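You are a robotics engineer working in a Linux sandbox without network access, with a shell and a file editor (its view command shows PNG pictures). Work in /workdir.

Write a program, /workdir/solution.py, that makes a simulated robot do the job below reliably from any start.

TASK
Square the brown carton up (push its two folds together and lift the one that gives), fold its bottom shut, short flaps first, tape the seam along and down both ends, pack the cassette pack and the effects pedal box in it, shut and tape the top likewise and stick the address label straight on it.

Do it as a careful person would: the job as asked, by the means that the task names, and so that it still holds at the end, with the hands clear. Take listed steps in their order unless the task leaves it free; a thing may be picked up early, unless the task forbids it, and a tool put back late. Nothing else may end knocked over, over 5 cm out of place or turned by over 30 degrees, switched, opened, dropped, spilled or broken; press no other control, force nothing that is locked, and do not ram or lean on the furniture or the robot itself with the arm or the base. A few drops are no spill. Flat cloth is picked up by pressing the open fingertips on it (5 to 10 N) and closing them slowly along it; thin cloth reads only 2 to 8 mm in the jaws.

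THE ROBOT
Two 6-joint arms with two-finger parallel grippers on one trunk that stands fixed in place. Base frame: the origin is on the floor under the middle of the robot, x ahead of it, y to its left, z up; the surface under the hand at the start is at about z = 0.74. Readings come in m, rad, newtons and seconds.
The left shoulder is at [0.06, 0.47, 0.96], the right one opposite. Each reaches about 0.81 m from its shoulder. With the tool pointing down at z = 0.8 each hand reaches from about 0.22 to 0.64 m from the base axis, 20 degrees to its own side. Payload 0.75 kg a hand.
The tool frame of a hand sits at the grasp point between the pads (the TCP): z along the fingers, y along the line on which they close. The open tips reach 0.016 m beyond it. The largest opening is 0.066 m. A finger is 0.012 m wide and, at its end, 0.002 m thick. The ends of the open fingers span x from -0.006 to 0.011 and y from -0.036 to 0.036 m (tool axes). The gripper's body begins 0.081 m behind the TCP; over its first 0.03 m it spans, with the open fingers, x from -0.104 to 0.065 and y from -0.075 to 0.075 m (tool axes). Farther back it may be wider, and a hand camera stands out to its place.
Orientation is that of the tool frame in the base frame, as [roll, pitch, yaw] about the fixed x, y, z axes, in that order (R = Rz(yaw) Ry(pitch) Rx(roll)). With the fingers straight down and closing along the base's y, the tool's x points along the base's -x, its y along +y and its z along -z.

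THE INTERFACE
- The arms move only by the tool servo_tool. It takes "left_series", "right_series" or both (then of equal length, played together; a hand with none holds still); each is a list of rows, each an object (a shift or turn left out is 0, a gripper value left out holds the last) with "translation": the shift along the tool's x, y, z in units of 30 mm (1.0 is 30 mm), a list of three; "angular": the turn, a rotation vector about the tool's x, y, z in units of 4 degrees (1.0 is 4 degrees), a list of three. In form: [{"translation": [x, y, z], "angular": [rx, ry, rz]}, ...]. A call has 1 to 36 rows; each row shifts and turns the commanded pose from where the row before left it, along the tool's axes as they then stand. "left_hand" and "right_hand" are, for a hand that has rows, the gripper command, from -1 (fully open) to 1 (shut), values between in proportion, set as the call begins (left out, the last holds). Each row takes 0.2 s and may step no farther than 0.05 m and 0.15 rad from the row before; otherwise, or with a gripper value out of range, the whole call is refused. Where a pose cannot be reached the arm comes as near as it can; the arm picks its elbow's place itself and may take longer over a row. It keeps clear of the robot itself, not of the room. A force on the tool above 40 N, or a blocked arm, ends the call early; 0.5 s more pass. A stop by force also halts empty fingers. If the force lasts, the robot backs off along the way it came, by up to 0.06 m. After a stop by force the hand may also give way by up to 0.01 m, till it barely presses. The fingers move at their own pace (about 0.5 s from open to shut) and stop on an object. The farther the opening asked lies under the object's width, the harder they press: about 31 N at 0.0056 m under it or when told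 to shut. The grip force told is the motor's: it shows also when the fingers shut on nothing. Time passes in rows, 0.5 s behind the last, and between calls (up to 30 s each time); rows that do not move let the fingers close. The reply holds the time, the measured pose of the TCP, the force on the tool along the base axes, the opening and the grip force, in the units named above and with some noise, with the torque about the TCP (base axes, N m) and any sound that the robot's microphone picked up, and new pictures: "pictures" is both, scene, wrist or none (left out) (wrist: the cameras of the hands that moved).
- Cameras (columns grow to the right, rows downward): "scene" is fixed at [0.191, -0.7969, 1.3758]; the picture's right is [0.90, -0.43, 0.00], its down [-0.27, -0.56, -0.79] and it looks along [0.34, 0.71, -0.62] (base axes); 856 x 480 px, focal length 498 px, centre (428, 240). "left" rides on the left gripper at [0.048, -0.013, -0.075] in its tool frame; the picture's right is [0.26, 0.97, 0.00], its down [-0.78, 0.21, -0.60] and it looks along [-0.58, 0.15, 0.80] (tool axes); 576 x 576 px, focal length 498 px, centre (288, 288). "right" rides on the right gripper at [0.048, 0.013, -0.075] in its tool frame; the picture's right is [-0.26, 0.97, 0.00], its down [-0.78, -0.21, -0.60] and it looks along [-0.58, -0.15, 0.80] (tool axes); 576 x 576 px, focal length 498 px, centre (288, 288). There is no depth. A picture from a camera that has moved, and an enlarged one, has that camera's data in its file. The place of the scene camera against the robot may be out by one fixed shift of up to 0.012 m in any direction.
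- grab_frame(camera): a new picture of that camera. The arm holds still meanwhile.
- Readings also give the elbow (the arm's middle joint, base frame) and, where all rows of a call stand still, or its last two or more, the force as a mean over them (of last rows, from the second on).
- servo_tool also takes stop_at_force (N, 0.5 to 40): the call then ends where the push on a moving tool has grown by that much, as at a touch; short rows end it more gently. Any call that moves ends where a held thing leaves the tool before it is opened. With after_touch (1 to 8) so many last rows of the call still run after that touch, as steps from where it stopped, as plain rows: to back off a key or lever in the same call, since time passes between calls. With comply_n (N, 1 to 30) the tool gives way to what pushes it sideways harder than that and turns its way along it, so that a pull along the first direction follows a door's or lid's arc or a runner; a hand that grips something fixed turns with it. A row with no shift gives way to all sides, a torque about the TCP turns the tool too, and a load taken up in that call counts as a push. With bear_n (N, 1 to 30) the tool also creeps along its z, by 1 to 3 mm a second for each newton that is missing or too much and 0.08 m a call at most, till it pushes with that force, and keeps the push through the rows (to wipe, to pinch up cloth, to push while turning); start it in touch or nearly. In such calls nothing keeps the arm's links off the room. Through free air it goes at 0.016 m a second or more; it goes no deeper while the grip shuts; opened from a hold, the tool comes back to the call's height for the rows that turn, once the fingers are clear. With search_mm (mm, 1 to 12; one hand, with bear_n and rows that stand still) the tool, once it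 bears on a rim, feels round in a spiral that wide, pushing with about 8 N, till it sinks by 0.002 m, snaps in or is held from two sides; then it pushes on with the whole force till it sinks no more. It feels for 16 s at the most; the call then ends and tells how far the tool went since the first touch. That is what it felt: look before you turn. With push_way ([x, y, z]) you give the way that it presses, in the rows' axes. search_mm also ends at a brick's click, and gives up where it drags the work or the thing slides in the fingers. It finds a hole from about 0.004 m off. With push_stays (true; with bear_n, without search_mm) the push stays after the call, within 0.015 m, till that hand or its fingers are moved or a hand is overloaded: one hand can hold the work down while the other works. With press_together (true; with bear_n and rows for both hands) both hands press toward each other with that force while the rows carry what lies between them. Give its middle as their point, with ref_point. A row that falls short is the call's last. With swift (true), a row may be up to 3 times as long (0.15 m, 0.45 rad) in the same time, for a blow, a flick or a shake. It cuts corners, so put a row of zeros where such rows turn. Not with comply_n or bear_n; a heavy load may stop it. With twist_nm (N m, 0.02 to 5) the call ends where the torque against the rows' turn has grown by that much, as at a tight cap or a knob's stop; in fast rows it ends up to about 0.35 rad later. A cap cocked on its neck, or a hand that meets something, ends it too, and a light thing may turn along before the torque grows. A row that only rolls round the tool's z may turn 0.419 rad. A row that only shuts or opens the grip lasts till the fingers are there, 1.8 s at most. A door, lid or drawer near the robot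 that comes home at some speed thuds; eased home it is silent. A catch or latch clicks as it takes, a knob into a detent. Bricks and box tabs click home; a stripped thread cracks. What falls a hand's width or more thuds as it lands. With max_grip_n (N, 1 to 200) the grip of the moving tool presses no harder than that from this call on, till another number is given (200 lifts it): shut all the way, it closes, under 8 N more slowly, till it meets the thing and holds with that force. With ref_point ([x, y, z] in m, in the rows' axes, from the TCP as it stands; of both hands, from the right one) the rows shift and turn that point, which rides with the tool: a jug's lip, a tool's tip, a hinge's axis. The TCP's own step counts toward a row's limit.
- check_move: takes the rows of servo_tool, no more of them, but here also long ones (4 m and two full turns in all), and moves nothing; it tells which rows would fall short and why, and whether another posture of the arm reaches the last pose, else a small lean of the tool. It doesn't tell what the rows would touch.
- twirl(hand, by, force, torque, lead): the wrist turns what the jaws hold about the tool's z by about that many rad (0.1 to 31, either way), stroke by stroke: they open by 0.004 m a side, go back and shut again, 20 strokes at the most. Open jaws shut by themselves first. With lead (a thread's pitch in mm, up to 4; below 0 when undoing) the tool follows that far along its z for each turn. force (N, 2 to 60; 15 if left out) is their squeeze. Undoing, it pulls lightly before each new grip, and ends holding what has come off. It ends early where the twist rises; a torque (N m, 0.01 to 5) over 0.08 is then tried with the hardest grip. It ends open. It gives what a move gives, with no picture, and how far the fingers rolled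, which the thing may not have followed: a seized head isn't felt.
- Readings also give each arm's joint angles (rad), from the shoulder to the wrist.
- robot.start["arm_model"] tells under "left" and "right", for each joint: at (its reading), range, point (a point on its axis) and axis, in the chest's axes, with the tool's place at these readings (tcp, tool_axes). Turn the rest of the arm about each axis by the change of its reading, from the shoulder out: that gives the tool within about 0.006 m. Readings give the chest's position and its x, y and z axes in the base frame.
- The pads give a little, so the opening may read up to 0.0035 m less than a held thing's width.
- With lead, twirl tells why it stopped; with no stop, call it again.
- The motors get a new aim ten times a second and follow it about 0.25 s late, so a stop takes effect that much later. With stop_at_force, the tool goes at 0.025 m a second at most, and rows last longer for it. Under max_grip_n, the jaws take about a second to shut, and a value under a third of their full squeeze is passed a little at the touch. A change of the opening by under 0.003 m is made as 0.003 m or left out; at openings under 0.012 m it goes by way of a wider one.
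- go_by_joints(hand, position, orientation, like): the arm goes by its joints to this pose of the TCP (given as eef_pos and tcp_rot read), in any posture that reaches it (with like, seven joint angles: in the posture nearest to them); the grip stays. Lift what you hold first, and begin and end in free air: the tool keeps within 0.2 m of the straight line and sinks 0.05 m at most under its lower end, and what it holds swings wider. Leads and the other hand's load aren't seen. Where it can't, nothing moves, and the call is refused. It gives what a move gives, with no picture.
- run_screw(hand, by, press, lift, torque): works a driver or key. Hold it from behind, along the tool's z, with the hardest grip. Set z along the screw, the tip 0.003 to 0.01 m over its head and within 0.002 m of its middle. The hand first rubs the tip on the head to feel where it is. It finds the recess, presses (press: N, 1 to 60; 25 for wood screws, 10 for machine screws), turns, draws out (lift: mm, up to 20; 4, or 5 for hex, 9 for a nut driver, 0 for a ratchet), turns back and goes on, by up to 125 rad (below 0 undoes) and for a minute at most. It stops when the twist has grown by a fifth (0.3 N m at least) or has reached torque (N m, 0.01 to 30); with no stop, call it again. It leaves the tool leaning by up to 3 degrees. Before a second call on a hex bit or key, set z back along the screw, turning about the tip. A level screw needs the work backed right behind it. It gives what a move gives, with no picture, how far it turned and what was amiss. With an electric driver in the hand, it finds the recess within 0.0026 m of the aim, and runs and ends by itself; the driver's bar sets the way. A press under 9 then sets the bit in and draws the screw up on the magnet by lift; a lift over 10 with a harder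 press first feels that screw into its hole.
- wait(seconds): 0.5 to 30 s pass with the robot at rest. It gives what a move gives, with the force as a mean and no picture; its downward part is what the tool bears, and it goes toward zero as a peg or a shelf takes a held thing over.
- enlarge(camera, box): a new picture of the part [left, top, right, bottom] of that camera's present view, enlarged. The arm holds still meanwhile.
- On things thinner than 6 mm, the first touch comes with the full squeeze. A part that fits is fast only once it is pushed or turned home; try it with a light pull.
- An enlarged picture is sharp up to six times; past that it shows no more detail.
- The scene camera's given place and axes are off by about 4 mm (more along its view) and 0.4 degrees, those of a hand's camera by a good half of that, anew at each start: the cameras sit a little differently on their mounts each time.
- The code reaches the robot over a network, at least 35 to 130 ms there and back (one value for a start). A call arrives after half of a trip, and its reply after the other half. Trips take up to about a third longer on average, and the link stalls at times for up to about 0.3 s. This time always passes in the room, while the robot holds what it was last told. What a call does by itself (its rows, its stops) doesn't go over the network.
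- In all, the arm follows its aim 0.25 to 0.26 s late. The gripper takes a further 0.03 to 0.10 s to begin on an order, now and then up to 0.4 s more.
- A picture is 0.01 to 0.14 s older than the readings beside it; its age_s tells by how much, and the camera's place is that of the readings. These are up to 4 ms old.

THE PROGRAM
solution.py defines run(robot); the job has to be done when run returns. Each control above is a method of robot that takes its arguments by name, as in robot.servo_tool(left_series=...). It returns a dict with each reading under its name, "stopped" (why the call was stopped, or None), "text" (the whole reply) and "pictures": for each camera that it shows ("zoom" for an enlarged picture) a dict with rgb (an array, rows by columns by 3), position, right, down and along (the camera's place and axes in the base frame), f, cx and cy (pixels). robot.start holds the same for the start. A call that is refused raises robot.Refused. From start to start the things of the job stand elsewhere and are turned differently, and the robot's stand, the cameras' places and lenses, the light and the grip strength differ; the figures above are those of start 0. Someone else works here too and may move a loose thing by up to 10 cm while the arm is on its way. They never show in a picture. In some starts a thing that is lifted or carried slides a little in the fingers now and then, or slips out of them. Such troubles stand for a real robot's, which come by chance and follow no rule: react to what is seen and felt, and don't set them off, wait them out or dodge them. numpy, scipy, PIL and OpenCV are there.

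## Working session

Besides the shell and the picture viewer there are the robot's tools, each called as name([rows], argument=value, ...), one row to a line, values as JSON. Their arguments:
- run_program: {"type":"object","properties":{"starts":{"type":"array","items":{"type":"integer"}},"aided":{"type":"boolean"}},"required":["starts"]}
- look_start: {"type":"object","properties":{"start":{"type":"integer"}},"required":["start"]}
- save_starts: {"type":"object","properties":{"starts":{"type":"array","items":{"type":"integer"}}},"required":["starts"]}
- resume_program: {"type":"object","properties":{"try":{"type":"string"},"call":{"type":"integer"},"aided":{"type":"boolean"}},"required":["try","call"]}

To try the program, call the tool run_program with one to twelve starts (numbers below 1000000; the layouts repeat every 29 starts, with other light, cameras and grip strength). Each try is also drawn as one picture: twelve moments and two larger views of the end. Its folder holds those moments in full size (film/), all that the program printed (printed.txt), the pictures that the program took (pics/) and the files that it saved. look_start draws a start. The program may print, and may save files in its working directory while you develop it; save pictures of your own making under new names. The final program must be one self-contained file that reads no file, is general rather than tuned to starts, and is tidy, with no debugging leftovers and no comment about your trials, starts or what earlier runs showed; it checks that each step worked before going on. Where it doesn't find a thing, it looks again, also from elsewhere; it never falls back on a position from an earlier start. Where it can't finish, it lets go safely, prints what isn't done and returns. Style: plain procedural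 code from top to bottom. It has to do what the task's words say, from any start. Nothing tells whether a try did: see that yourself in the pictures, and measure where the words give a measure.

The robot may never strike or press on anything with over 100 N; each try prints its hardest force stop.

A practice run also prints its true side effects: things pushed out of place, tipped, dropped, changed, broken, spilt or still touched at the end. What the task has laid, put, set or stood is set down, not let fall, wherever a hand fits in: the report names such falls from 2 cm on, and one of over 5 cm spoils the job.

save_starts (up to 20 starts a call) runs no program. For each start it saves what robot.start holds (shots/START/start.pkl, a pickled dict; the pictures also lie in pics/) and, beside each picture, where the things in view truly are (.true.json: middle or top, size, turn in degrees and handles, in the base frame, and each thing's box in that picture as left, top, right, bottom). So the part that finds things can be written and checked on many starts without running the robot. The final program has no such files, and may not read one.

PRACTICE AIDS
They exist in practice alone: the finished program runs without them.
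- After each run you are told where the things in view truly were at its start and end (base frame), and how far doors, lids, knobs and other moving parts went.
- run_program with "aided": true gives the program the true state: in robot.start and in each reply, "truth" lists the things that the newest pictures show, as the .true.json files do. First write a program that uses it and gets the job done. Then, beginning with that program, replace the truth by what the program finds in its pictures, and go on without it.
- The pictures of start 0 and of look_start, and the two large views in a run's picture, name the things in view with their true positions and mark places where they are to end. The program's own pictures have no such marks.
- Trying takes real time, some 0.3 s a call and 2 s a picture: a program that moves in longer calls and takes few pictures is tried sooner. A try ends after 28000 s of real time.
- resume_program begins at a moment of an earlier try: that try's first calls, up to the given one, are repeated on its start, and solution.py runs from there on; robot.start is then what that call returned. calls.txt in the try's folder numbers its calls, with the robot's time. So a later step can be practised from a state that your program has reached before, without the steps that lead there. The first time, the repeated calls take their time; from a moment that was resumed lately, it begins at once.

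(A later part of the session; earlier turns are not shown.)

```bash
cd /workdir; cat x/dev.py x/hooks.py x/dev2.py; cat tools/dry.py; cat tools/rp.py tools/e.py
```

```text
# ======== development wrapper
import pickle,base64,traceback,time,sys
np.set_printoptions(precision=3,suppress=True,linewidth=220)
D=SimpleNamespace(n=0,T={},Tn={},last={},depth=0,pics=0)
_log=open('log.txt','w',buffering=1); _v=open('verbose.txt','w',buffering=1)
def log(*a): print(f'[{D.n}]',*a,file=_log); print(f'[{D.n}]',*a,file=_v)
def vlog(*a): print(f'[{D.n}]',*a,file=_v)
def state():
    d={k:v for k,v in vars(S).items() if k not in ('robot',)}
    if 'reply' in d: d['reply']={k:v for k,v in d['reply'].items() if k not in ('pictures','truth','arm_model')}
    if 'scene' in d: d['scene']=SimpleNamespace(**{**vars(d['scene']),'rgb':None})
    return d
def restore(d,robot):
    vars(S).clear(); vars(S).update(d); S.robot=robot; S.scene.rgb=np.zeros((480,856,3),np.uint8)
    vars(S).setdefault("gripped",{h:0 for h in HANDS}); vars(S).setdefault("taped",[]); vars(S).setdefault("heard","")
class Proxy:
    def __init__(s,robot): s.rb=robot; s.start=robot.start; s.Refused=robot.Refused; s.f=open('rec.pkl','wb'); s.note(robot.start)
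    def note(s,r):
        if r.get('truth'):
            D.last={t['name']:t for t in r['truth']}; D.T.update(D.last); D.Tn.update({k:D.n for k in D.last})
    def __getattr__(s,name):
        f=getattr(s.rb,name)
        def g(**k):
            D.n+=1
            try: r=f(**k)
            except s.Refused as e: vlog('  refused',name,e); raise
            s.note(r)
            rr={a:b for a,b in r.items() if a!='pictures'}; rr['pictures']={a:{**b,'rgb':cv2.imencode('.png',b['rgb'],[cv2.IMWRITE_PNG_COMPRESSION,1])[1]} for a,b in (r.get('pictures') or {}).items()}
            pickle.dump(('reply',D.n,name,rr),s.f); s.f.flush()
            ex=[l for l in r['text'].split('\n') if l.startswith('heard') or 'out of reach' in l]
            if ex or r.get('stopped'): (vlog if (not r.get('stopped') and all(set(x[6:].replace(',',' ').split())<={'rip'} for x in ex)) else log)('  !!',name,(r.get('stopped') or '')[:70],*[x[:130] for x in ex])
            return r
        return g
def _snap(name):
    f=globals()[name]
    def g(*a,**k):
        try: pickle.dump(('call',D.n,name,pickle.dumps((a,k,state(),D.T))),S.robot.f)
        except Exception as e: pickle.dump(('call',D.n,name,pickle.dumps(((),{},state(),D.T))),S.robot.f)
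        S.robot.f.flush(); quiet=name in QUIET
        (vlog if quiet else log)(' '*D.depth+'>',name,*[x for x in a if isinstance(x,(str,int,float))]); D.depth+=1
        try: r=f(*a,**k)
        except Trouble as e:
            if not getattr(e,'seen',0): e.seen=1; log(' '*D.depth+'TROUBLE',e,[x.name+':'+str(x.lineno) for x in traceback.extract_tb(e.__traceback__) if x.name!='g'])
            raise
        finally: D.depth-=1
        if name in AFTER: r=AFTER[name](r,*a,**k)
        return r
    globals()[name]=g
_play=play
def play(paths,*a,**k):
    try: return _play(paths,*a,**k)
    finally:
        fr=[x for x in traceback.extract_stack()[:-1] if x.name not in ('move','grip','press','shift','g')][-1]
        for h in paths: vlog('   ',fr.name,fr.lineno,h[0],where(h)[0],'lag',(lag(h)*1000).round(1),'F',S.force[h].round(0),vec(S.reply[h+'_contact_force']).round(0),'w',round(S.width[h]*1000,1))
QUIET=set(); AFTER={}; TRACE=[]
TN={'carton':'brown carton','cassette pack':'cassette pack','effects pedal box':'effects pedal box','label':'address label','tape gun':'red tape gun'}
def tpose(name):
    t=D.T.get(TN[name]); return None if t is None else vec(*t['centre'][:2],t['yaw']-(90 if name==LABEL else 0))
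def tc():
    t=D.last.get('brown carton'); s=f"{t['centre']} yaw {t['yaw']} tilt {t['tilt']}" if t else '-'
    return s+' '+' '.join(''.join(w[0] for w in n.split()[2:4])+'='+str(round(x['now'])) for n,x in sorted(D.last.items()) if 'now' in x)
def snap(c,r=0.22,tag=''): v=close_up(c,r); log('   T',tag,tc()); return v
TRACE='''calibrate solve_calibration survey choose_site lay_out carry pin_lower_flap lift_fold square_up stand_up recentre pinch_wall fold_end_a fold_end_b fold_near_flap hold_shut take_gun get_ready_to_tape run_tape put_gun_back
turn_over bring_near pack take_label stick_label let_go check_table open_carton shut_and_tape pack_goods label_carton tape_seam look_again look_at_carton locate opening_angle see_gun feel pick set_down'''.split()
QUIET={'look_again','look_at_carton','opening_angle','see_gun','feel','pick','set_down','solve_calibration'}
_fit=fit
def fit(*a,**k): r=_fit(*a,**k); D.q=r[2]; return r
_bfit=best_fit
def best_fit(*a,**k): r=_bfit(*a,**k); D.q=r[2]; return r
def _cal(r,*a): log('  off',np.degrees(r[0][LEFT]).round(1),np.degrees(r[0][RIGHT]).round(1)); return r
def perr(name):
    t=tpose(name); x=S.pose[name]
    return '?' if t is None else vec((x[0]-t[0])*1000,(x[1]-t[1])*1000,wrap(x[2]-t[2],180 if name in GOODS else 360)).round(1)
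def _look(r,name,*a): log('      see',name[:8],S.pose[name],'err',perr(name),f'q{D.q:.2f}'); return r
def tcs():
    t=D.last.get('brown carton'); x=S.pose[CARTON]
    if not t: return '-'
    g=lambda k:round(D.last['brown carton '+k]['now']) if 'brown carton '+k in D.last else None
    end='bottom' if len(x)==4 or S.rim==BOTTOM_UP else 'top'
    c=vec(t['centre'][:2]); k=180 if len(x)>4 else 360
    if len(x)>4: y=heading(x[2]-90)[:2]; e=c-x[:2]; e=e-y*np.sign(e@y)*HALF_SHORT if abs(e@y)>0.04 else e
    else: e=c-x[:2]
    return f"err {(-e*1000).round(0)} {wrap(x[2]-t['yaw'],k):.0f} z{t['centre'][2]} tilt{t['tilt']} lw{g('left wall')} "+(' '.join(f"{w[0]}{g(w+' '+end+' flap')}" for w in ('front','left','back','right')) if len(x)>4 else '')
def _lc(r,*a,**k): x=S.pose[CARTON]; log('      carton',x[:2],x[2:].round(0),f'q{D.q:.2f}',tcs()); return r
def _oa(r,*a): log('      angle',r and round(r,1),'over',round(S.over_fold,1),f'q{D.q:.2f}',tcs()); return r
def _gun(r):
    t=D.last.get('red tape gun'); p,R=where(RIGHT)
    log('      gun psi',np.degrees(np.arctan2(S.gun[1][2,0],abs(S.gun[1][0,0]))).round(1),(S.contact[RIGHT]*1000).round(),f'q{D.q:.2f}','err',t and ((p+R@S.gun[0]-t['centre'])*1000).round()); return r
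def _feel(r,h,*a,**k): log('      feel',h,(r*1000).round(1),'lag',(lag(h)*1000).round(1)); return r
def _site(r): log('      site',S.site,'edges',round(S.near_edge,3),round(S.left_edge,3),*[f'{n[:3]} {perr(n)}' for n in TN]); return r
AFTER.update(solve_calibration=_cal,look_again=_look,look_at_carton=_lc,opening_angle=_oa,see_gun=_gun,feel=_feel,choose_site=_site)
def _val(tag):
    def f(r,*a,**k): log('      ',tag,np.round(np.array(r,float),2)); return r
    return f
AFTER.update(tape_shares=_val('tape'),is_packed=_val('packed')); TRACE+=['tape_shares','is_packed']; QUIET|={'tape_shares','is_packed'}
AFTER.update(label_on_carton=lambda r:(log('       label',vec(r)*vec(1000,1000,1)),r)[1]); TRACE+=['label_on_carton']; QUIET|={'label_on_carton'}
_gu=give_up
def give_up(): log('GAVE',traceback.format_exc()[-900:] if not isinstance(sys.exc_info()[1],Trouble) else ''); _gu()
_np=new_place
def new_place(name,zone,use=None): r=_np(name,zone,use); log('      place',name[:3],use and use.__name__,round(r[0]*1000),r[1]); return r
_ls=label_skew
def label_skew(): r=_ls(); log('      skew',r); return r
for _n in TRACE:
    if _n in globals(): _snap(_n)
_run=globals().get('dev_run') or run
def run(robot):
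    t=time.process_time(); p=Proxy(robot)
    if RESUME:
        D.n,blob=pickle.loads(base64.b64decode(RESUME)); D.args,_,d,D.T=pickle.loads(blob); restore(d,p)
    try: _run(p)
    except Trouble as e: log("GAVE UP",e)
    except Exception: log(traceback.format_exc()[-700:])
    try: pickle.dump(('call',D.n,'END',pickle.dumps(((),{},state(),D.T))),p.f); p.f.flush()
    except Exception: pass
    log('END cpu',round(time.process_time()-t))
# kinematic dry run: dry.py [-m SEED] layouts
exec(open('/workdir/tools/top.py').read())
import traceback
REC={}; OUT=[]; CUR={'skip':()}; LOG=[]
def caller():
    fr=[x for x in traceback.extract_stack() if x.name not in ('move','grip','press','shift','g','play','caller','record','hop','travel','approach','roll','settle','reach_for','<lambda>','swing','park','dab')]
    return fr[-1].name if fr[-1].name not in ('pick','haul','set_down','draw_out','view_from') else fr[-2].name+'/'+fr[-1].name
def record(h,Q):
    c,r=arm_balls(h,Q,S.width[h]); who=caller()
    def put(kind,v):
        if v<REC.get(kind,(9,))[0]: REC[kind]=(v,who+':'+h[0])
    put('trunk',min((box_distance(c,b)-r).min() for b in TRUNK))
    own=[x.name for x in traceback.extract_stack()]
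    for name,boxes in S.things.items():
        if name==CARTON and not ({'carry','take_gun','put_gun_back','take_label'}&set(own) or ('pack' in own and len(S.carried[h])==0 and 'pick' in own)): continue
        if name==CUR.get(h) or (name==LABEL and 'take_label' in own): continue
        put(name[:3],min((box_distance(c,b)-r).min() for b in boxes))
    o,ro=arm_balls(OTHER[h],S.q[OTHER[h]][None],S.width[OTHER[h]])
    put('arm',(norm(c[:,:,None]-o[0])-r[:,None]-ro).min()); put('slack',slack(h,Q)/10); put('far',0.606-norm(links(h,Q)[3]-SHOULDER[h]).max())
    if len(Q)>1: put('jump',(0.7-np.abs(np.diff(Q,axis=0)).max())/10)
def play(paths,grips=None,tries=6):
    pl={h:follow(h,S.goal[h],p) for h,p in paths.items()}
    if any(p is None for p in pl.values()): raise Trouble('a pose cannot be reached')
    for h,w in (grips or {}).items(): S.width[h]=w
    for h in paths: record(h,np.vstack([S.q[h],pl[h]])); S.q[h]=S.goal[h]=pl[h][-1]; S.force[h]=(*paths[h][-1],NO_FORCE)[2]
    S.heard+='snap'
def hop(h,q,splits=4): record(h,np.linspace(S.q[h],q,40)); S.q[h]=S.goal[h]=q; S.force[h]=NO_FORCE
def pause(s): pass
def close_on(h,what,width,tol): S.width[h]=width
def look_again(name,*h):
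    if name in TRUE: note(name,TRUE.pop(name))
def look_at_carton(*h,expect=None):
    p=S.pose[CARTON].copy()
    for k,a in (expect or {}).items(): p[k]=np.ravel(a)[0]
    note_carton(p); return S.pose[CARTON]
def opening_angle(e): note_carton(vec(*S.pose[CARTON][:3],e)); return e
def picture(c): return None
def close_up(*a): return None
def resembles(*a): return None
def see_gun():
    o,a=nominal_gun(); Q=turn(vec(0,1,0),PSI[0]); origin,axes=S.gun=Q@o,Q@a; take_up(RIGHT, np.vstack([balls_in(box, 0.02) for box in gun_boxes(origin, axes)]), WEIGHT[GUN], origin)
def tape_shares(): return [1]
def is_packed(n): return True
def label_on_carton(): return 0,0,0
def lag(h): return np.zeros(3)
_pick,_sd,_rf=pick,set_down,reach_for
def pick(h,name,*a,**k): CUR[h]=name; return _pick(h,name,*a,**k)
def set_down(h,*a): n=S.held[h][0]; r=_sd(h,*a); CUR[h]=None; LOG.append(f'{n[:3]}{h[0]}'); return r
def print(*a):
    e=sys.exc_info()[1]; OUT.append(' '.join(map(str,a))[:90].replace('Trying again, since ','')+(str([x.name+':'+str(x.lineno) for x in traceback.extract_tb(e.__traceback__) if x.name not in ('attempt','run','move','play')][-3:]) if e else ''))
def setup(n,seed=0):
    start_state(n); l=LAYOUTS[n]; S.near_edge,S.left_edge=l['edges']; S.gap=0.02; S.over_fold=120; S.rng=np.random.default_rng(seed); S.robot=Replay([],0)
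    rng=np.random.default_rng(seed*100+n)
    for k in TN: note(k,lpose(n,k)+(rng.normal(0,1,3)*vec(0.002,0.002,1) if seed else 0))
    PSI[0]=rng.uniform(-4,5) if seed else 0
    if seed>=10:
        name=[CARTON,PEDAL,CASSETTE,GUN][rng.integers(4)]; p0=S.pose[name]
        for _ in range(200):
            p=p0+heading(rng.uniform(0,360))*rng.uniform(0.04,0.1); B=np.vstack([balls_in(b,0.01) for b in boxes_of(name,p)])
            if gap_to(B,[b for k,bs in S.things.items() if k!=name for b in bs])>0 and edge_gap(B)>-0.04: note(name,p); LOG.append('M'+name[:3]); break
    for h in HANDS: S.q[h]=vec(-SIDE[h]*0.6,-0.1,1.75,0,1.45,0); aim_here(h)
    for h in HANDS: park(h)
TRUE={}; PSI=[0]
def wake(r): pass
def get_to_know_the_table(): choose_site()
LIM={'trunk':0.006,'arm':0.0,'slack':0.006,'far':0.003,'jump':0.0}
if __name__=='__main__':
    a=sys.argv[1:]; seed=0
    if a and a[0]=='-m': seed=int(a[1]); a=a[2:]
    for n in map(int,a) if a else range(29):
        t=time.time(); OUT.clear(); LOG.clear(); CUR.clear(); setup(n,seed); REC.clear(); run(S.robot)
        sys.stdout.write(f"{n} {S.site} {time.time()-t:.0f}s {' '.join(x for x in LOG if x!='tapr')} | "+' '.join(f'{k}={v*1000:.0f}@{w}' for k,(v,w) in REC.items() if v<LIM.get(k,0.004))+' | '+'; '.join(dict.fromkeys(x for x in OUT if 'is packed' not in x))[:400]+'\n'); sys.stdout.flush()
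# offline replay helpers
import glob,pickle,json,os,sys,time
exec(''.join(open(f).read() for f in sorted(glob.glob('/workdir/f/*.py'))))
np.set_printoptions(precision=3,suppress=True,linewidth=220)
def records(run):
    f=open(glob.glob(f'/workdir/runs/{run}*')[0]+'/rec.pkl','rb'); out=[]
    try:
        while True: out.append(pickle.load(f))
    except (EOFError,pickle.UnpicklingError): pass
    return out
def decode(r): return {**r,'pictures':{a:{**b,'rgb':cv2.imdecode(b['rgb'],1)} for a,b in r['pictures'].items()}}
class Done(Exception): pass
class Replay:
    class Refused(Exception): pass
    def __init__(s,recs,n): s.r={x[1]:x for x in recs if x[0]=='reply'}; s.n=n; s.T={}
    def __getattr__(s,name):
        def g(**k):
            s.n+=1; s.k=k
            if s.n not in s.r or s.r[s.n][2]!=name: raise Done(f'{s.n} {name}')
            r=decode(s.r[s.n][3]); s.T.update({t['name']:t for t in r.get('truth',[])}); return r
        return g
def at(recs,name,k=0):
    x=[x for x in recs if x[0]=='call' and x[2]==name][k]; a,kw,d,T=pickle.loads(x[3])
    vars(S).clear(); vars(S).update(d); vars(S).setdefault('heard',''); S.robot=Replay(recs,x[1]); S.robot.T=T; S.scene.rgb=np.zeros((480,856,3),np.uint8); return a,kw
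def save(p,rgb): cv2.imwrite(p,np.ascontiguousarray(rgb[:,:,::-1]))
def tile(ims,cols,w,path='/workdir/view/a.png'):
    ims=[cv2.resize(i,(w,int(i.shape[0]*w/i.shape[1])),interpolation=cv2.INTER_AREA) for i in ims]; rows=[]
    for k in range(0,len(ims),cols):
        r=ims[k:k+cols]; H=max(i.shape[0] for i in r); rows.append(np.hstack([np.pad(i,((0,H-i.shape[0]),(0,0),(0,0))) for i in r]+[np.zeros((H,w*(cols-len(r)),3),np.uint8)]))
    save(path,np.vstack(rows))
TN={'carton':'brown carton','cassette pack':'cassette pack','effects pedal box':'effects pedal box','label':'address label','tape gun':'red tape gun'}
def tpose(T,name):
    t=T.get(TN[name])
    return None if t is None else vec(*t['centre'][:2],t['yaw']-(90 if name==LABEL else 0))
def perr(x,t,name):
    if x is None or t is None: return None
    return vec((x[0]-t[0])*1000,(x[1]-t[1])*1000,wrap(x[2]-t[2],180 if name in GOODS else 360)).round(1)
def draw(view,shape,x,name,col=(0,255,0),im=None):
    im=np.ascontiguousarray(view.rgb.copy()) if im is None else im; e=cut_up(shape,x)(x); v=visible(view,e.mean(1),shape(x)[0],name)
    for a,b in project(view,e[v]): cv2.line(im,tuple((a*16).astype(int).tolist()),tuple(((a+(b-a)*0.6)*16).astype(int).tolist()),col,1,cv2.LINE_AA,4)
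    return im
def start_state(n):
    st=pickle.load(open(f'/workdir/shots/{n}/start.pkl','rb')); vars(S).clear(); S.rng=np.random.default_rng(0)
    for name in 'q width goal sent force way trim bend carried load contact rest pose held gripped'.split(): setattr(S,name,{})
    S.offset={h:np.zeros(6) for h in HANDS}; S.camera_error={c:np.zeros(6) for c in (SCENE,LEFT,RIGHT)}; S.things={'wall':[block(np.zeros(3),np.eye(3),(0.95,-2,0),(2,2,2))]}; S.gap=0.015; S.heard=''; S.taped=[]
    take_readings(st); S.scene=view_of(st['pictures'][SCENE],SCENE)
    for h in HANDS: take_up(h); aim_here(h)
    T={}; S.table_tint={SCENE:table_tint([S.scene])}; note_leaflet(find_leaflet(S.scene)); S.near_edge,S.left_edge=table_edges(S.scene)
    for c in ('left','right','scene'): T.update({t['name']:t for t in json.load(open(f'/workdir/shots/{n}/pics/000_{c}.true.json'))['things']})
    return st,T
import re
def sub(f,a,b,n=1):
    p='/workdir/f/'+f; s=open(p).read(); assert s.count(a)>=1,(f,a); assert n==0 or s.count(a)==n,(f,a,s.count(a)); open(p,'w').write(s.replace(a,b))
```

```bash
cd /workdir; cut -c1-190 runs/107_start42/log.txt | head -120; cat runs/107_start42/printed.txt; ls runs/107_start42/
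```

```text
[0] > calibrate
[122]   off [-0.2 -0.2  0.   0.7 -1.   3. ] [ 0.5  0.1 -0.4 -1.4 -0.5  5. ]
[124] > survey
[125]  > locate tape gun
[125]  > locate carton
[125]  > locate label
[125]  > locate effects pedal box
[125]  > locate cassette pack
[125] > choose_site
[125]       site [  0.45  -0.15 124.  ] edges 0.18 0.3 car [ 2.1 -0.3  0.5] cas [ 2.3  1.4 -0.1] eff [3.  1.5 0.2] lab [ 3.8  1.1 -0.1] tap [ 2.5 -0.8  0.3]
[125] > open_carton
[125]  > square_up
[125]   > lay_out
[125]       place cas None 2 [ 0.542 -0.429 -8.278]
[125]    > carry cassette pack
[131]       see cassette [ 0.521  0.017 -8.65 ] err [ 2.8  0.  -0.7] q0.43
[148]       see cassette [ 0.544 -0.435 -9.232] err [ 3.2  0.3 -0.2] q0.38
[155]       see carton [  0.348  -0.144 -94.75 ] err [ 2.6 -0.9  0.3] q0.35
[160]       see carton [   0.44    -0.156 -109.136] err [ 2.1  0.1 -0.1] q0.34
[160]       place cas None 29 [  0.565  -0.48  -28.394]
[160]    > carry cassette pack
[164]       see cassette [ 0.544 -0.435 -9.268] err [ 3.2  0.4 -0.3] q0.35
[179]       see cassette [  0.564  -0.482 -28.506] err [ 3.3  0.  -0.5] q0.37
[186]       see carton [   0.44    -0.156 -109.379] err [ 2.2  0.2 -0.4] q0.35
[191]       see carton [   0.443   -0.156 -109.926] err [2.9 0.3 0.1] q0.35
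[195]       see carton [   0.443   -0.156 -109.817] err [2.8 0.1 0.2] q0.34
[200]       see carton [   0.443   -0.156 -110.179] err [ 3.3  0.4 -0.2] q0.34
[202]   > pin_lower_flap
[207]       see carton [   0.444   -0.156 -109.891] err [ 3.6 -0.1  0.1] q0.34
[210]       feel left [0.  0.  2.1] lag [1.4 0.2 0.2]
[216]   > lift_fold
[221]       see carton [   0.448   -0.159 -110.573] err [2.2 1.3 0.4] q0.33
[224]       feel right [0.  0.  0.4] lag [0.6 0.6 0.1]
[227]       angle 56.4 over 120 q0.30 err [3. 1.] 0 z0.743 tilt0 lw55 
[231]       angle 75.8 over 120 q0.31 err [3. 1.] 1 z0.742 tilt0 lw75 
[235]       angle 87.1 over 129.2 q0.30 err [4. 2.] 1 z0.742 tilt0 lw87 
[239]       angle 91.4 over 131.1 q0.30 err [ 1. -1.] 1 z0.742 tilt0 lw91 
[246]       carton [ 0.449 -0.157] [-111.   91.] q0.32 err [2. 1.] 0 z0.742 tilt0 lw91 
[246]  > stand_up
[253]       carton [ 0.449 -0.158] [-111.   91.] q0.27 err [2. 0.] 0 z0.742 tilt0 lw91 
[269]       carton [ 0.451 -0.15 ] [124.  -1.   0.   0.  -0.  -0.] q0.21 err [0. 1.] -0 z0.866 tilt90 lw89 f0 l0 b0 r0
[269] > shut_and_tape
[269]  > fold_end_a
[269]   > recentre
[269]   > brace
[273]       carton [ 0.453 -0.149] [124.  -2.  -2.   0.  -0.  -1.] q0.20 err [3. 2.] 0 z0.866 tilt90 lw89 f0 l0 b0 r0
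[290]   !! servo_tool stopped in row 1 (left hand): the held thing left the tool; the comman
[292]   !! servo_tool stopped in row 2 (left hand): the held thing left the tool; the comman
[294]   !! servo_tool stopped in row 1 (left hand): the held thing left the tool; the comman
[297]   !! servo_tool stopped in row 1 (left hand): the held thing left the tool; the comman
[302]       carton [ 0.455 -0.147] [124.  -1.  -1.  99.  -1.   2.] q0.26 err [ 3. -1.] -0 z0.866 tilt90 lw89 f0 l0 b0 r100
[302]  > fold_end_b
[307]       carton [ 0.453 -0.147] [124.  -1.   1.  96.   1.   1.] q0.27 err [0. 0.] 0 z0.866 tilt90 lw89 f0 l0 b0 r100
[335]       carton [ 0.45  -0.148] [124.  -2.   1.  97.  45.  88.] q0.32 err [2. 1.] -0 z0.866 tilt90 lw89 f43 l87 b-1 r100
[335]  > fold_near_flap
[339]       carton [ 0.449 -0.148] [124.  -1.  -2.  96.  42.  90.] q0.33 err [1. 1.] -0 z0.866 tilt90 lw89 f43 l87 b-1 r100
[351]       carton [ 0.446 -0.15 ] [124.  -1.  46.  98.  41.  88.] q0.29 err [1. 0.] -0 z0.866 tilt90 lw89 f42 l87 b43 r100
[351]  > tape_seam
[351]   > get_ready_to_tape
[351]    > hold_shut
[357]       carton [ 0.448 -0.149] [124.  -1.  44.  98.  42.  89.] q0.35 err [3. 0.] -0 z0.866 tilt90 lw89 f42 l87 b43 r100
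[363]       carton [ 0.448 -0.148] [124.  -1.  84.  98.  93.  89.] q0.28 err [3. 1.] -0 z0.866 tilt90 lw89 f90 l90 b90 r100
[363]    > take_gun
[368]       see tape gun [ 0.382 -0.587 10.212] err [ 2.8 -0.6  0.2] q0.35
[375]       gun psi 50.7 [124.  32. 138.] q0.46 err [ 3. -0.  1.]
[375]    TROUBLE a place is out of reach of the right hand ['get_ready_to_tape:2268', 'approach:527']
[375]   > let_go
[390]       see tape gun [ 0.384 -0.586 10.025] err [ 2.6 -0.8  0. ] q0.34
[394]   > check_table
[396]       carton [ 0.464 -0.105] [108.  -0.  55.  91.  52.  91.] q0.32 err [3. 0.] -0 z0.866 tilt90 lw90 f51 l87 b53 rNone
[396]   > get_ready_to_tape
[396]    > hold_shut
[401]       carton [ 0.464 -0.105] [108.   0.  54.  95.  52.  89.] q0.35 err [3. 0.] -0 z0.866 tilt90 lw90 f51 l87 b53 r100
[406]       carton [ 0.465 -0.105] [108.   0.  88.  95.  95.  90.] q0.31 err [4. 0.] -0 z0.866 tilt90 lw90 f90 l90 b90 r100
[406]    > take_gun
[411]       see tape gun [ 0.384 -0.586  9.955] err [ 2.7 -0.7 -0. ] q0.35
[419]       gun psi 48.9 [128.  33. 136.] q0.45 err [3. 0. 2.]
[419]    TROUBLE a place is out of reach of the right hand ['get_ready_to_tape:2268', 'approach:527']
[419]   > let_go
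[432]       see tape gun [ 0.385 -0.584  9.85 ] err [ 2.7  0.1 -0.2] q0.34
[436]   > check_table
[438]       carton [ 0.476 -0.063] [98. -0. 56. 91. 54. 92.] q0.29 err [3. 1.] -0 z0.866 tilt90 lw90 fNone l87 b53 rNone
[438]   > get_ready_to_tape
[438]    > hold_shut
[443]       carton [ 0.475 -0.062] [98. -0. 54. 89. 54. 90.] q0.31 err [3. 1.] -0 z0.866 tilt90 lw90 f52 l87 b53 r100
[451]       carton [ 0.475 -0.063] [98. -1. 86. 88. 94. 90.] q0.27 err [3. 1.] 0 z0.866 tilt90 lw90 f90 l90 b90 r100
[451]    > take_gun
[456]       see tape gun [ 0.385 -0.584  9.878] err [ 2.7 -0.2 -0.1] q0.35
[463]       gun psi 50.7 [125.  33. 140.] q0.46 err [ 2. -1.  1.]
[463]    TROUBLE a place is out of reach of the right hand ['get_ready_to_tape:2268', 'approach:527']
[463]   > let_go
[478]       see tape gun [ 0.387 -0.583 10.027] err [ 2.7 -0.1  0. ] q0.34
[482]   > check_table
[484]       carton [ 0.475 -0.06 ] [97.  0. 56. 90. 54. 90.] q0.29 err [3. 0.] 0 z0.866 tilt90 lw90 fNone l87 b53 rNone
[484]   > get_ready_to_tape
[484]    > hold_shut
[489]       carton [ 0.475 -0.061] [97. -0. 54. 89. 53. 89.] q0.31 err [3. 0.] 0 z0.866 tilt90 lw90 f52 l87 b53 r100
[494]       carton [ 0.475 -0.06 ] [98. -1. 87. 91. 93. 89.] q0.30 err [3. 1.] 1 z0.866 tilt90 lw90 f90 l90 b90 r100
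[494]    > take_gun
[499]       see tape gun [ 0.387 -0.583  9.926] err [ 2.8 -0.4 -0.1] q0.35
[507]       gun psi 51.3 [123.  32. 142.] q0.45 err [ 3. -0.  2.]
[507]    TROUBLE a place is out of reach of the right hand ['get_ready_to_tape:2268', 'approach:527']
[507]  > let_go
[520]       see tape gun [ 0.388 -0.585  9.154] err [ 2.8 -0.1  0.2] q0.34
[524]  > check_table
[526]       carton [ 0.467 -0.039] [88. -0. 58. 90. 55. 94.] q0.29 err [2. 0.] -1 z0.866 tilt90 lw90 fNone l87 bNone rNone
[526]  > tape_seam
[526]   > get_ready_to_tape
[526]    > hold_shut
[531]       carton [ 0.467 -0.038] [88. -1. 55. 88. 53. 89.] q0.31 err [2. 1.] -1 z0.866 tilt90 lw90 f52 l87 b53 r100
[536]       carton [ 0.468 -0.038] [89. -0. 85. 89. 95. 91.] q0.31 err [3. 1.] 1 z0.866 tilt90 lw90 f90 l90 b90 r100
[536]    > take_gun
[541]       see tape gun [ 0.388 -0.585  9.336] err [ 2.9 -0.3  0.3] q0.35
[548]       gun psi 42.6 [140.  33. 121.] q0.45 err [ 3. -0.  0.]
[548]    TROUBLE a place is out of reach of the right hand ['get_ready_to_tape:2268', 'approach:527']
[548]   > let_go
[563]       see tape gun [ 0.391 -0.586  9.183] err [ 2.7 -0.1  0.2] q0.35
[567]   > check_table
[569]       carton [ 0.466 -0.034] [87. -1. 58. 88. 55. 91.] q0.29 err [3. 1.] 0 z0.866 tilt90 lw90 fNone l87 bNone rNone
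[569]   > get_ready_to_tape
Trying again, since a place is out of reach of the right hand.
Trying again, since a place is out of reach of the right hand.
Trying again, since a place is out of reach of the right hand.
Trying again, since a place is out of reach of the right hand.
Trying again, since a place is out of reach of the right hand.
Trying again, since a place is out of reach of the right hand.
Trying again, since a place is out of reach of the right hand.
Stopped, since a place is out of reach of the right hand. Not done: shutting and taping the bottom, packing the goods, shutting and taping the top, sticking the label on.
calls.txt
film
film.png
log.txt
pics
printed.txt
rec.pkl
solution.py
verbose.txt
```

```bash
cd /workdir; grep -n "" runs/107_start42/verbose.txt | sed -n '/\[363\]/,/\[396\]/p' | cut -c1-170 | head -50; grep "gun psi" runs/1*/log.txt | cut -c1-120 | awk -F: '{print $1, $2}' | head -60
```

```text
245:[363]       carton [ 0.448 -0.148] [124.  -1.  84.  98.  93.  89.] q0.28 err [3. 1.] -0 z0.866 tilt90 lw89 f90 l90 b90 r100
246:[363]    > take_gun
247:[363]     > pick right tape gun 0.05 0.024
248:[364]     approach 529 r [ 0.33  -0.47   1.103] lag [ 4.   0.2 -1.7] F [0. 0. 0.] [-2.  0. -2.] w 49.9
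249:[366]      > look_again tape gun right
250:[368]       see tape gun [ 0.382 -0.587 10.212] err [ 2.8 -0.6  0.2] q0.35
251:[369]     pick 1858 r [ 0.342 -0.61   0.8  ] lag [ 1.  -0.7 -0.1] F [0. 0. 0.] [ 1. -1.  1.] w 49.9
252:[370]     settle 464 r [ 0.341 -0.61   0.8  ] lag [ 1.1 -0.9  0.5] F [0. 0. 0.] [ 1. -0.  2.] w 49.9
253:[371]     pick 1860 r [ 0.343 -0.61   0.764] lag [-0.1 -0.8  0.8] F [0. 0. 0.] [-2.  1.  4.] w 49.9
254:[372]     close_on 1848 r [ 0.343 -0.61   0.764] lag [-0.2 -0.6  1.4] F [0. 0. 0.] [-1.  1.  1.] w 21.8
255:[373]     take_gun 2260 r [ 0.341 -0.61   0.884] lag [ 1.2 -1.5  1.4] F [0. 0. 0.] [ 1.  1. -8.] w 21.8
256:[373]     > see_gun
257:[375]       gun psi 50.7 [124.  32. 138.] q0.46 err [ 3. -0.  1.]
258:[375]    TROUBLE a place is out of reach of the right hand ['get_ready_to_tape:2268', 'approach:527']
259:[375]   > let_go
260:[376]     let_go 1920 l [ 0.415 -0.092  0.946] lag [-0.7  0.6 -9.2] F [0. 0. 0.] [ 2. -5.  4.] w 49.9
261:[377]     let_go 1920 r [ 0.34  -0.609  0.883] lag [ 1.5 -2.6  1.3] F [0. 0. 0.] [ 4. -3. -6.] w 21.8
262:[378]     let_go 1930 l [ 0.415 -0.092  0.947] lag [-1.   0.3 -9.7] F [0. 0. 0.] [ 2. -3.  3.] w 49.9
263:[379]     back_off 1236 l [ 0.407 -0.078  0.959] lag [-2.6  1.6 -4.8] F [0. 0. 0.] [ 5. -6.  2.] w 49.9
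264:[379]    > set_down right
265:[380]     haul 1873 r [ 0.34  -0.609  0.819] lag [ 1.4 -3.1  3.2] F [0. 0. 0.] [ 1. -0. -2.] w 21.8
266:[381]     set_down 1881 r [ 0.34  -0.613  0.776] lag [1.8 3.  0.4] F [0. 0. 0.] [-1.  1. -1.] w 21.8
267:[382]     settle 464 r [ 0.34  -0.614  0.776] lag [1.7 3.9 0.8] F [0. 0. 0.] [-2.  1. -1.] w 21.8
268:[383]     settle 471 r [ 0.34  -0.613  0.775] lag [ 1.2  0.9 -0.6] F [0. 0. 0.] [-1.  0.  0.] w 21.8
269:[384]     settle 471 r [ 0.341 -0.611  0.776] lag [ 0.2 -0.6 -1.4] F [0. 0. 0.] [-1. -0. -9.] w 21.8
270:[385]     settle 471 r [ 0.342 -0.611  0.776] lag [-0.5 -0.8 -1.4] F [0. 0. 0.] [-0.  1. -7.] w 21.8
271:[386]     set_down 1883 r [ 0.343 -0.61   0.762] lag [-1.7 -1.7 -5.2] F [0. 0. 0.] [-7.  2. 20.] w 21.8
272:[387]     set_down 1887 r [ 0.343 -0.61   0.761] lag [-1.4 -0.9 -0.1] F [0. 0. 0.] [ 0. -2. -2.] w 49.9
273:[388]     set_down 1888 r [ 0.344 -0.607  0.831] lag [-2.6 -4.1 -0.1] F [0. 0. 0.] [ 2. -2. -4.] w 49.9
274:[388]     > look_again tape gun right
275:[390]       see tape gun [ 0.384 -0.586 10.025] err [ 2.6 -0.8  0. ] q0.34
276:[394]   > check_table
277:[395]    > look_at_carton
278:[396]       carton [ 0.464 -0.105] [108.  -0.  55.  91.  52.  91.] q0.32 err [3. 0.] -0 z0.866 tilt90 lw90 f51 l87 b53 rNone
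runs/100_start9/log.txt [329]       gun psi 40.4 [144.  32. 120.] q0.40 err [ 4.  1. -2.]
runs/100_start9/log.txt [334]       gun psi 40.1 [144.  33. 117.] q0.29 err [ 2.  3. -1.]
runs/100_start9/log.txt [339]       gun psi 39.9 [143.  35. 117.] q0.29 err [ 3.  2. -1.]
runs/100_start9/log.txt [370]       gun psi 40.2 [146.  38. 120.] q0.27 err [ 1.  2. -2.]
runs/100_start9/log.txt [376]       gun psi 52.9 [119.  34. 151.] q0.40 err [ 4.  2. -1.]
runs/104_start9/log.txt [627]       gun psi 41.1 [144.  31. 118.] q0.40 err [3. 3. 1.]
runs/104_start9/log.txt [631]       gun psi 39.5 [143.  33. 116.] q0.29 err [ 2.  3. -2.]
runs/104_start9/log.txt [638]       gun psi 40.0 [143.  32. 118.] q0.30 err [ 3.  2. -2.]
runs/104_start9/log.txt [667]       gun psi 38.7 [148.  30. 115.] q0.22 err [-0.  4.  4.]
runs/104_start9/log.txt [673]       gun psi 53.4 [122.  32. 153.] q0.38 err [4. 3. 3.]
runs/105_start9/log.txt [519]       gun psi 40.3 [144.  32. 119.] q0.41 err [ 3.  2. -2.]
runs/105_start9/log.txt [523]       gun psi 40.1 [142.  33. 117.] q0.28 err [ 2.  3. -0.]
runs/105_start9/log.txt [529]       gun psi 40.2 [143.  32. 118.] q0.30 err [ 3.  2. -1.]
runs/106_start16/log.txt [302]       gun psi 42.4 [142.  31. 121.] q0.42 err [11.  8.  2.]
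runs/106_start16/log.txt [306]       gun psi 44.8 [134.  32. 126.] q0.32 err [7. 7. 1.]
runs/106_start16/log.txt [312]       gun psi 44.6 [134.  32. 126.] q0.31 err [ 8.  8. -1.]
runs/106_start16/log.txt [339]       gun psi 42.3 [141.  36. 123.] q0.29 err [3. 3. 0.]
runs/106_start16/log.txt [345]       gun psi 51.6 [125.  31. 144.] q0.38 err [12.  8.  3.]
runs/106_start20/log.txt [393]       gun psi 39.2 [146.  34. 112.] q0.36 err [-1.  1.  2.]
runs/106_start20/log.txt [398]       gun psi 39.8 [142.  35. 113.] q0.37 err [-3.  2.  3.]
runs/106_start20/log.txt [403]       gun psi 38.3 [145.  35. 111.] q0.27 err [-2.  1.  3.]
runs/106_start20/log.txt [433]       gun psi 37.6 [147.  40. 109.] q0.25 err [-2.  1.  2.]
runs/106_start20/log.txt [439]       gun psi 43.1 [139.  35. 122.] q0.36 err [-1.  2.  3.]
runs/107_start42/log.txt [375]       gun psi 50.7 [124.  32. 138.] q0.46 err [ 3. -0.  1.]
runs/107_start42/log.txt [419]       gun psi 48.9 [128.  33. 136.] q0.45 err [3. 0. 2.]
runs/107_start42/log.txt [463]       gun psi 50.7 [125.  33. 140.] q0.46 err [ 2. -1.  1.]
runs/107_start42/log.txt [507]       gun psi 51.3 [123.  32. 142.] q0.45 err [ 3. -0.  2.]
runs/107_start42/log.txt [548]       gun psi 42.6 [140.  33. 121.] q0.45 err [ 3. -0.  0.]
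runs/107_start42/log.txt [592]       gun psi 49.4 [127.  32. 136.] q0.45 err [ 3. -0.  2.]
runs/107_start42/log.txt [635]       gun psi 42.5 [139.  32. 122.] q0.45 err [ 3. -0.  1.]
runs/107_start42/log.txt [680]       gun psi 43.3 [137.  33. 122.] q0.44 err [ 2. -1.  2.]
runs/107_start45/log.txt [309]       gun psi 51.7 [122.  30. 143.] q0.40 err [13. 11. -0.]
runs/107_start45/log.txt [313]       gun psi 56.8 [105.  34. 156.] q0.25 err [7. 9. 0.]
runs/107_start45/log.txt [320]       gun psi 54.2 [110.  34. 155.] q0.31 err [ 8. 11. -1.]
runs/107_start45/log.txt [348]       gun psi 57.9 [101.  41. 162.] q0.34 err [ 9. 10. -2.]
runs/107_start45/log.txt [355]       gun psi 55.9 [110.  34. 162.] q0.40 err [14.  9. -1.]
```

```bash
cd /workdir; cut -c1-190 runs/107_start45/log.txt | sed -n '/shut_and_tape/,$p' | head -80; cat runs/107_start45/printed.txt; cat tools/top.py
```

```text
[206] > shut_and_tape
[206]  > fold_end_a
[206]   > recentre
[206]   > brace
[210]       carton [ 0.439 -0.147] [130.  -2.   1.   1.  -2.   0.] q0.19 err [2. 9.] 1 z0.866 tilt90 lw87 f0 l0 b0 r0
[224]   !! servo_tool stopped in row 2 (left hand): the held thing left the tool; the comman
[227]   !! servo_tool stopped in row 2 (left hand): the held thing left the tool; the comman
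[235]       carton [ 0.441 -0.145] [130.  -5.   2. 132.  -3.   2.] q0.22 err [ 0. 12.] 1 z0.866 tilt89 lw86 f0 l0 b0 r144
[235]  > fold_end_b
[240]       carton [ 0.442 -0.146] [131.  -5.   6. 141.  -1.   2.] q0.23 err [ 1. 12.] 2 z0.866 tilt89 lw86 f0 l0 b0 r143
[268]       carton [ 0.443 -0.146] [130.  -3.   0. 142.  45.  89.] q0.24 err [2. 9.] 1 z0.866 tilt90 lw88 f45 l88 b-1 r100
[268]  > fold_near_flap
[272]       carton [ 0.443 -0.146] [130.  -2.   0. 143.  44.  92.] q0.26 err [2. 9.] 1 z0.866 tilt90 lw88 f45 l88 b-1 r100
[284]       carton [ 0.446 -0.144] [131.  -3.  46. 144.  44. 113.] q0.31 err [ 3. 10.] 1 z0.866 tilt90 lw88 f44 l88 b44 r100
[284]  > tape_seam
[284]   > get_ready_to_tape
[284]    > hold_shut
[290]       carton [ 0.447 -0.144] [131.  -2.  47. 143.  46. 114.] q0.19 err [ 3. 10.] 1 z0.866 tilt90 lw88 f44 l88 b44 r100
[295]       carton [ 0.446 -0.144] [131.  -3.  88. 143.  94. 113.] q0.30 err [ 2. 10.] 1 z0.866 tilt90 lw88 f90 l90 b90 rNone
[295]    > take_gun
[300]       see tape gun [ 0.558 -0.619  7.326] err [12.1 10.   1.3] q0.29
[309]       gun psi 51.7 [122.  30. 143.] q0.40 err [13. 11. -0.]
[313]       gun psi 56.8 [105.  34. 156.] q0.25 err [7. 9. 0.]
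[320]       gun psi 54.2 [110.  34. 155.] q0.31 err [ 8. 11. -1.]
[320]   > run_tape
[325]       feel right [-3.7  4.3  0. ] lag [-0.2 -0.5 -4.7]
[329]       feel right [0.  0.  0.7] lag [ 3.6  0.8 -0. ]
[340]       feel right [ 0.7 -0.8  0. ] lag [ 0.7  1.5 -5.1]
[341]   !! servo_tool  heard: rip, rip, snap
[346]   > put_gun_back
[348]       gun psi 57.9 [101.  41. 162.] q0.34 err [ 9. 10. -2.]
[355]       gun psi 55.9 [110.  34. 162.] q0.40 err [14.  9. -1.]
[365]       see tape gun [ 0.559 -0.62   6.642] err [11.   9.1  1.6] q0.30
[368]       carton [ 0.446 -0.145] [131.  -3.  90.  90.  90.  90.] q0.21 err [2. 9.] 1 z0.866 tilt90 lw88 fNone l90 b90 rNone
[379]    TROUBLE no camera can see that part of the carton ['tape_shares:1382', 'tape_share:1373', 'sight_of:1355']
[379]  > let_go
[386]  > check_table
[388]       carton [ 0.446 -0.144] [131.  -3.  90.  90.  90.  90.] q0.21 err [2. 9.] 1 z0.866 tilt90 lw88 fNone l90 b90 rNone
[388]  > tape_seam
[388]   > get_ready_to_tape
[388]    > hold_shut
[393]       carton [ 0.445 -0.145] [130.  -2.  90.  90.  90.  90.] q0.17 err [2. 8.] -0 z0.866 tilt90 lw88 f90 l90 b90 r100
[398]       carton [ 0.446 -0.144] [131.  -3.  44.  90.  52.  90.] q0.27 err [ 2. 10.] 1 z0.866 tilt90 lw88 f90 l90 b90 r100
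[398]     TROUBLE the long flaps do not lie flat ['hold_shut:2217']
[398]   > let_go
[407]   > check_table
[409]       carton [ 0.446 -0.144] [130.  -2.  44.  90.  52.  90.] q0.29 err [ 3. 10.] 0 z0.866 tilt90 lw88 fNone l90 b90 rNone
[409]   > get_ready_to_tape
[409]    > hold_shut
[414]       carton [ 0.447 -0.146] [130.  -2.  44.  90.  52.  90.] q0.17 err [3. 8.] 0 z0.866 tilt90 lw88 f90 l90 b90 r100
[419]       carton [ 0.447 -0.145] [131.  -3.  44.  90.  52.  90.] q0.27 err [ 3. 10.] 1 z0.866 tilt90 lw88 f90 l90 b90 r100
[419]     TROUBLE the long flaps do not lie flat ['hold_shut:2217']
[419]   > let_go
[428]   > check_table
[430]       carton [ 0.447 -0.144] [131.  -3.  44.  90.  52.  90.] q0.29 err [ 3. 10.] 1 z0.866 tilt90 lw88 fNone l90 b90 rNone
[430]   > get_ready_to_tape
[430]    > hold_shut
[435]       carton [ 0.448 -0.147] [130.  -4.  44.  90.  52.  90.] q0.18 err [5. 7.] 0 z0.866 tilt90 lw88 f90 l90 b90 r100
[440]       carton [ 0.446 -0.143] [131.  -4.  44.  90.  87.  90.] q0.25 err [ 2. 12.] 1 z0.866 tilt90 lw88 f90 l90 b90 r100
[440]     TROUBLE the long flaps do not lie flat ['hold_shut:2217']
[440]   > let_go
[450]   > check_table
[452]       carton [ 0.447 -0.144] [131.  -4.  44.  90.  87.  90.] q0.26 err [ 3. 11.] 1 z0.866 tilt90 lw88 fNone l90 b90 rNone
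[452]   > get_ready_to_tape
[452]    > hold_shut
[457]       carton [ 0.446 -0.145] [130.  -2.  44.  90.  87.  90.] q0.17 err [ 3. 10.] 0 z0.866 tilt90 lw88 f90 l90 b90 r100
[464]       carton [ 0.447 -0.145] [131.  -3.  44.  90.  52.  90.] q0.27 err [ 3. 10.] 1 z0.866 tilt90 lw88 f90 l90 b90 r100
[464]     TROUBLE the long flaps do not lie flat ['hold_shut:2217']
[464] GAVE 
[464] > let_go
[473] END cpu 111
Trying again, since no camera can see that part of the carton.
Trying again, since the long flaps do not lie flat.
Trying again, since the long flaps do not lie flat.
Trying again, since the long flaps do not lie flat.
Stopped, since the long flaps do not lie flat. Not done: shutting and taping the bottom, packing the goods, shutting and taping the top, sticking the label on.
exec(open('/workdir/tools/rp.py').read())
LAYOUTS=pickle.load(open('/workdir/view/layouts.pkl','rb'))
def lpose(n,k):
    l=LAYOUTS[n]; t=l['truth'][k]; return t if t is not None else l['found'][k]
def topview(things,edges,title='',extra=()):
    K=300; im=np.full((225,390,3),255,np.uint8); px=lambda p:(int((0.48-p[1])*K),int((0.93-p[0])*K))
    cv2.line(im,px((edges[0],-0.9)),px((edges[0],edges[1])),(0,0,0)); cv2.line(im,px((edges[0],edges[1])),px((1,edges[1])),(0,0,0))
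    col={CARTON:(160,110,50),CASSETTE:(255,120,0),PEDAL:(0,150,150),LABEL:(60,60,200),GUN:(220,0,0)}
    for k,bs in things.items():
        for m,R,h in bs:
            if k in ('wall','unseen'): continue
            P=vec([m+R@(h*s) for s in product((1,-1),repeat=3)]); H=cv2.convexHull(np.array([px(p) for p in P])); cv2.polylines(im,[H],True,col.get(k,(120,120,120)),1)
    for a,b,c in extra: cv2.line(im,px(a),px(b),c,1)
    cv2.putText(im,title,(3,14),0,0.5,(0,0,0)); cv2.rectangle(im,(0,0),(389,224),(200,200,200)); return im
```

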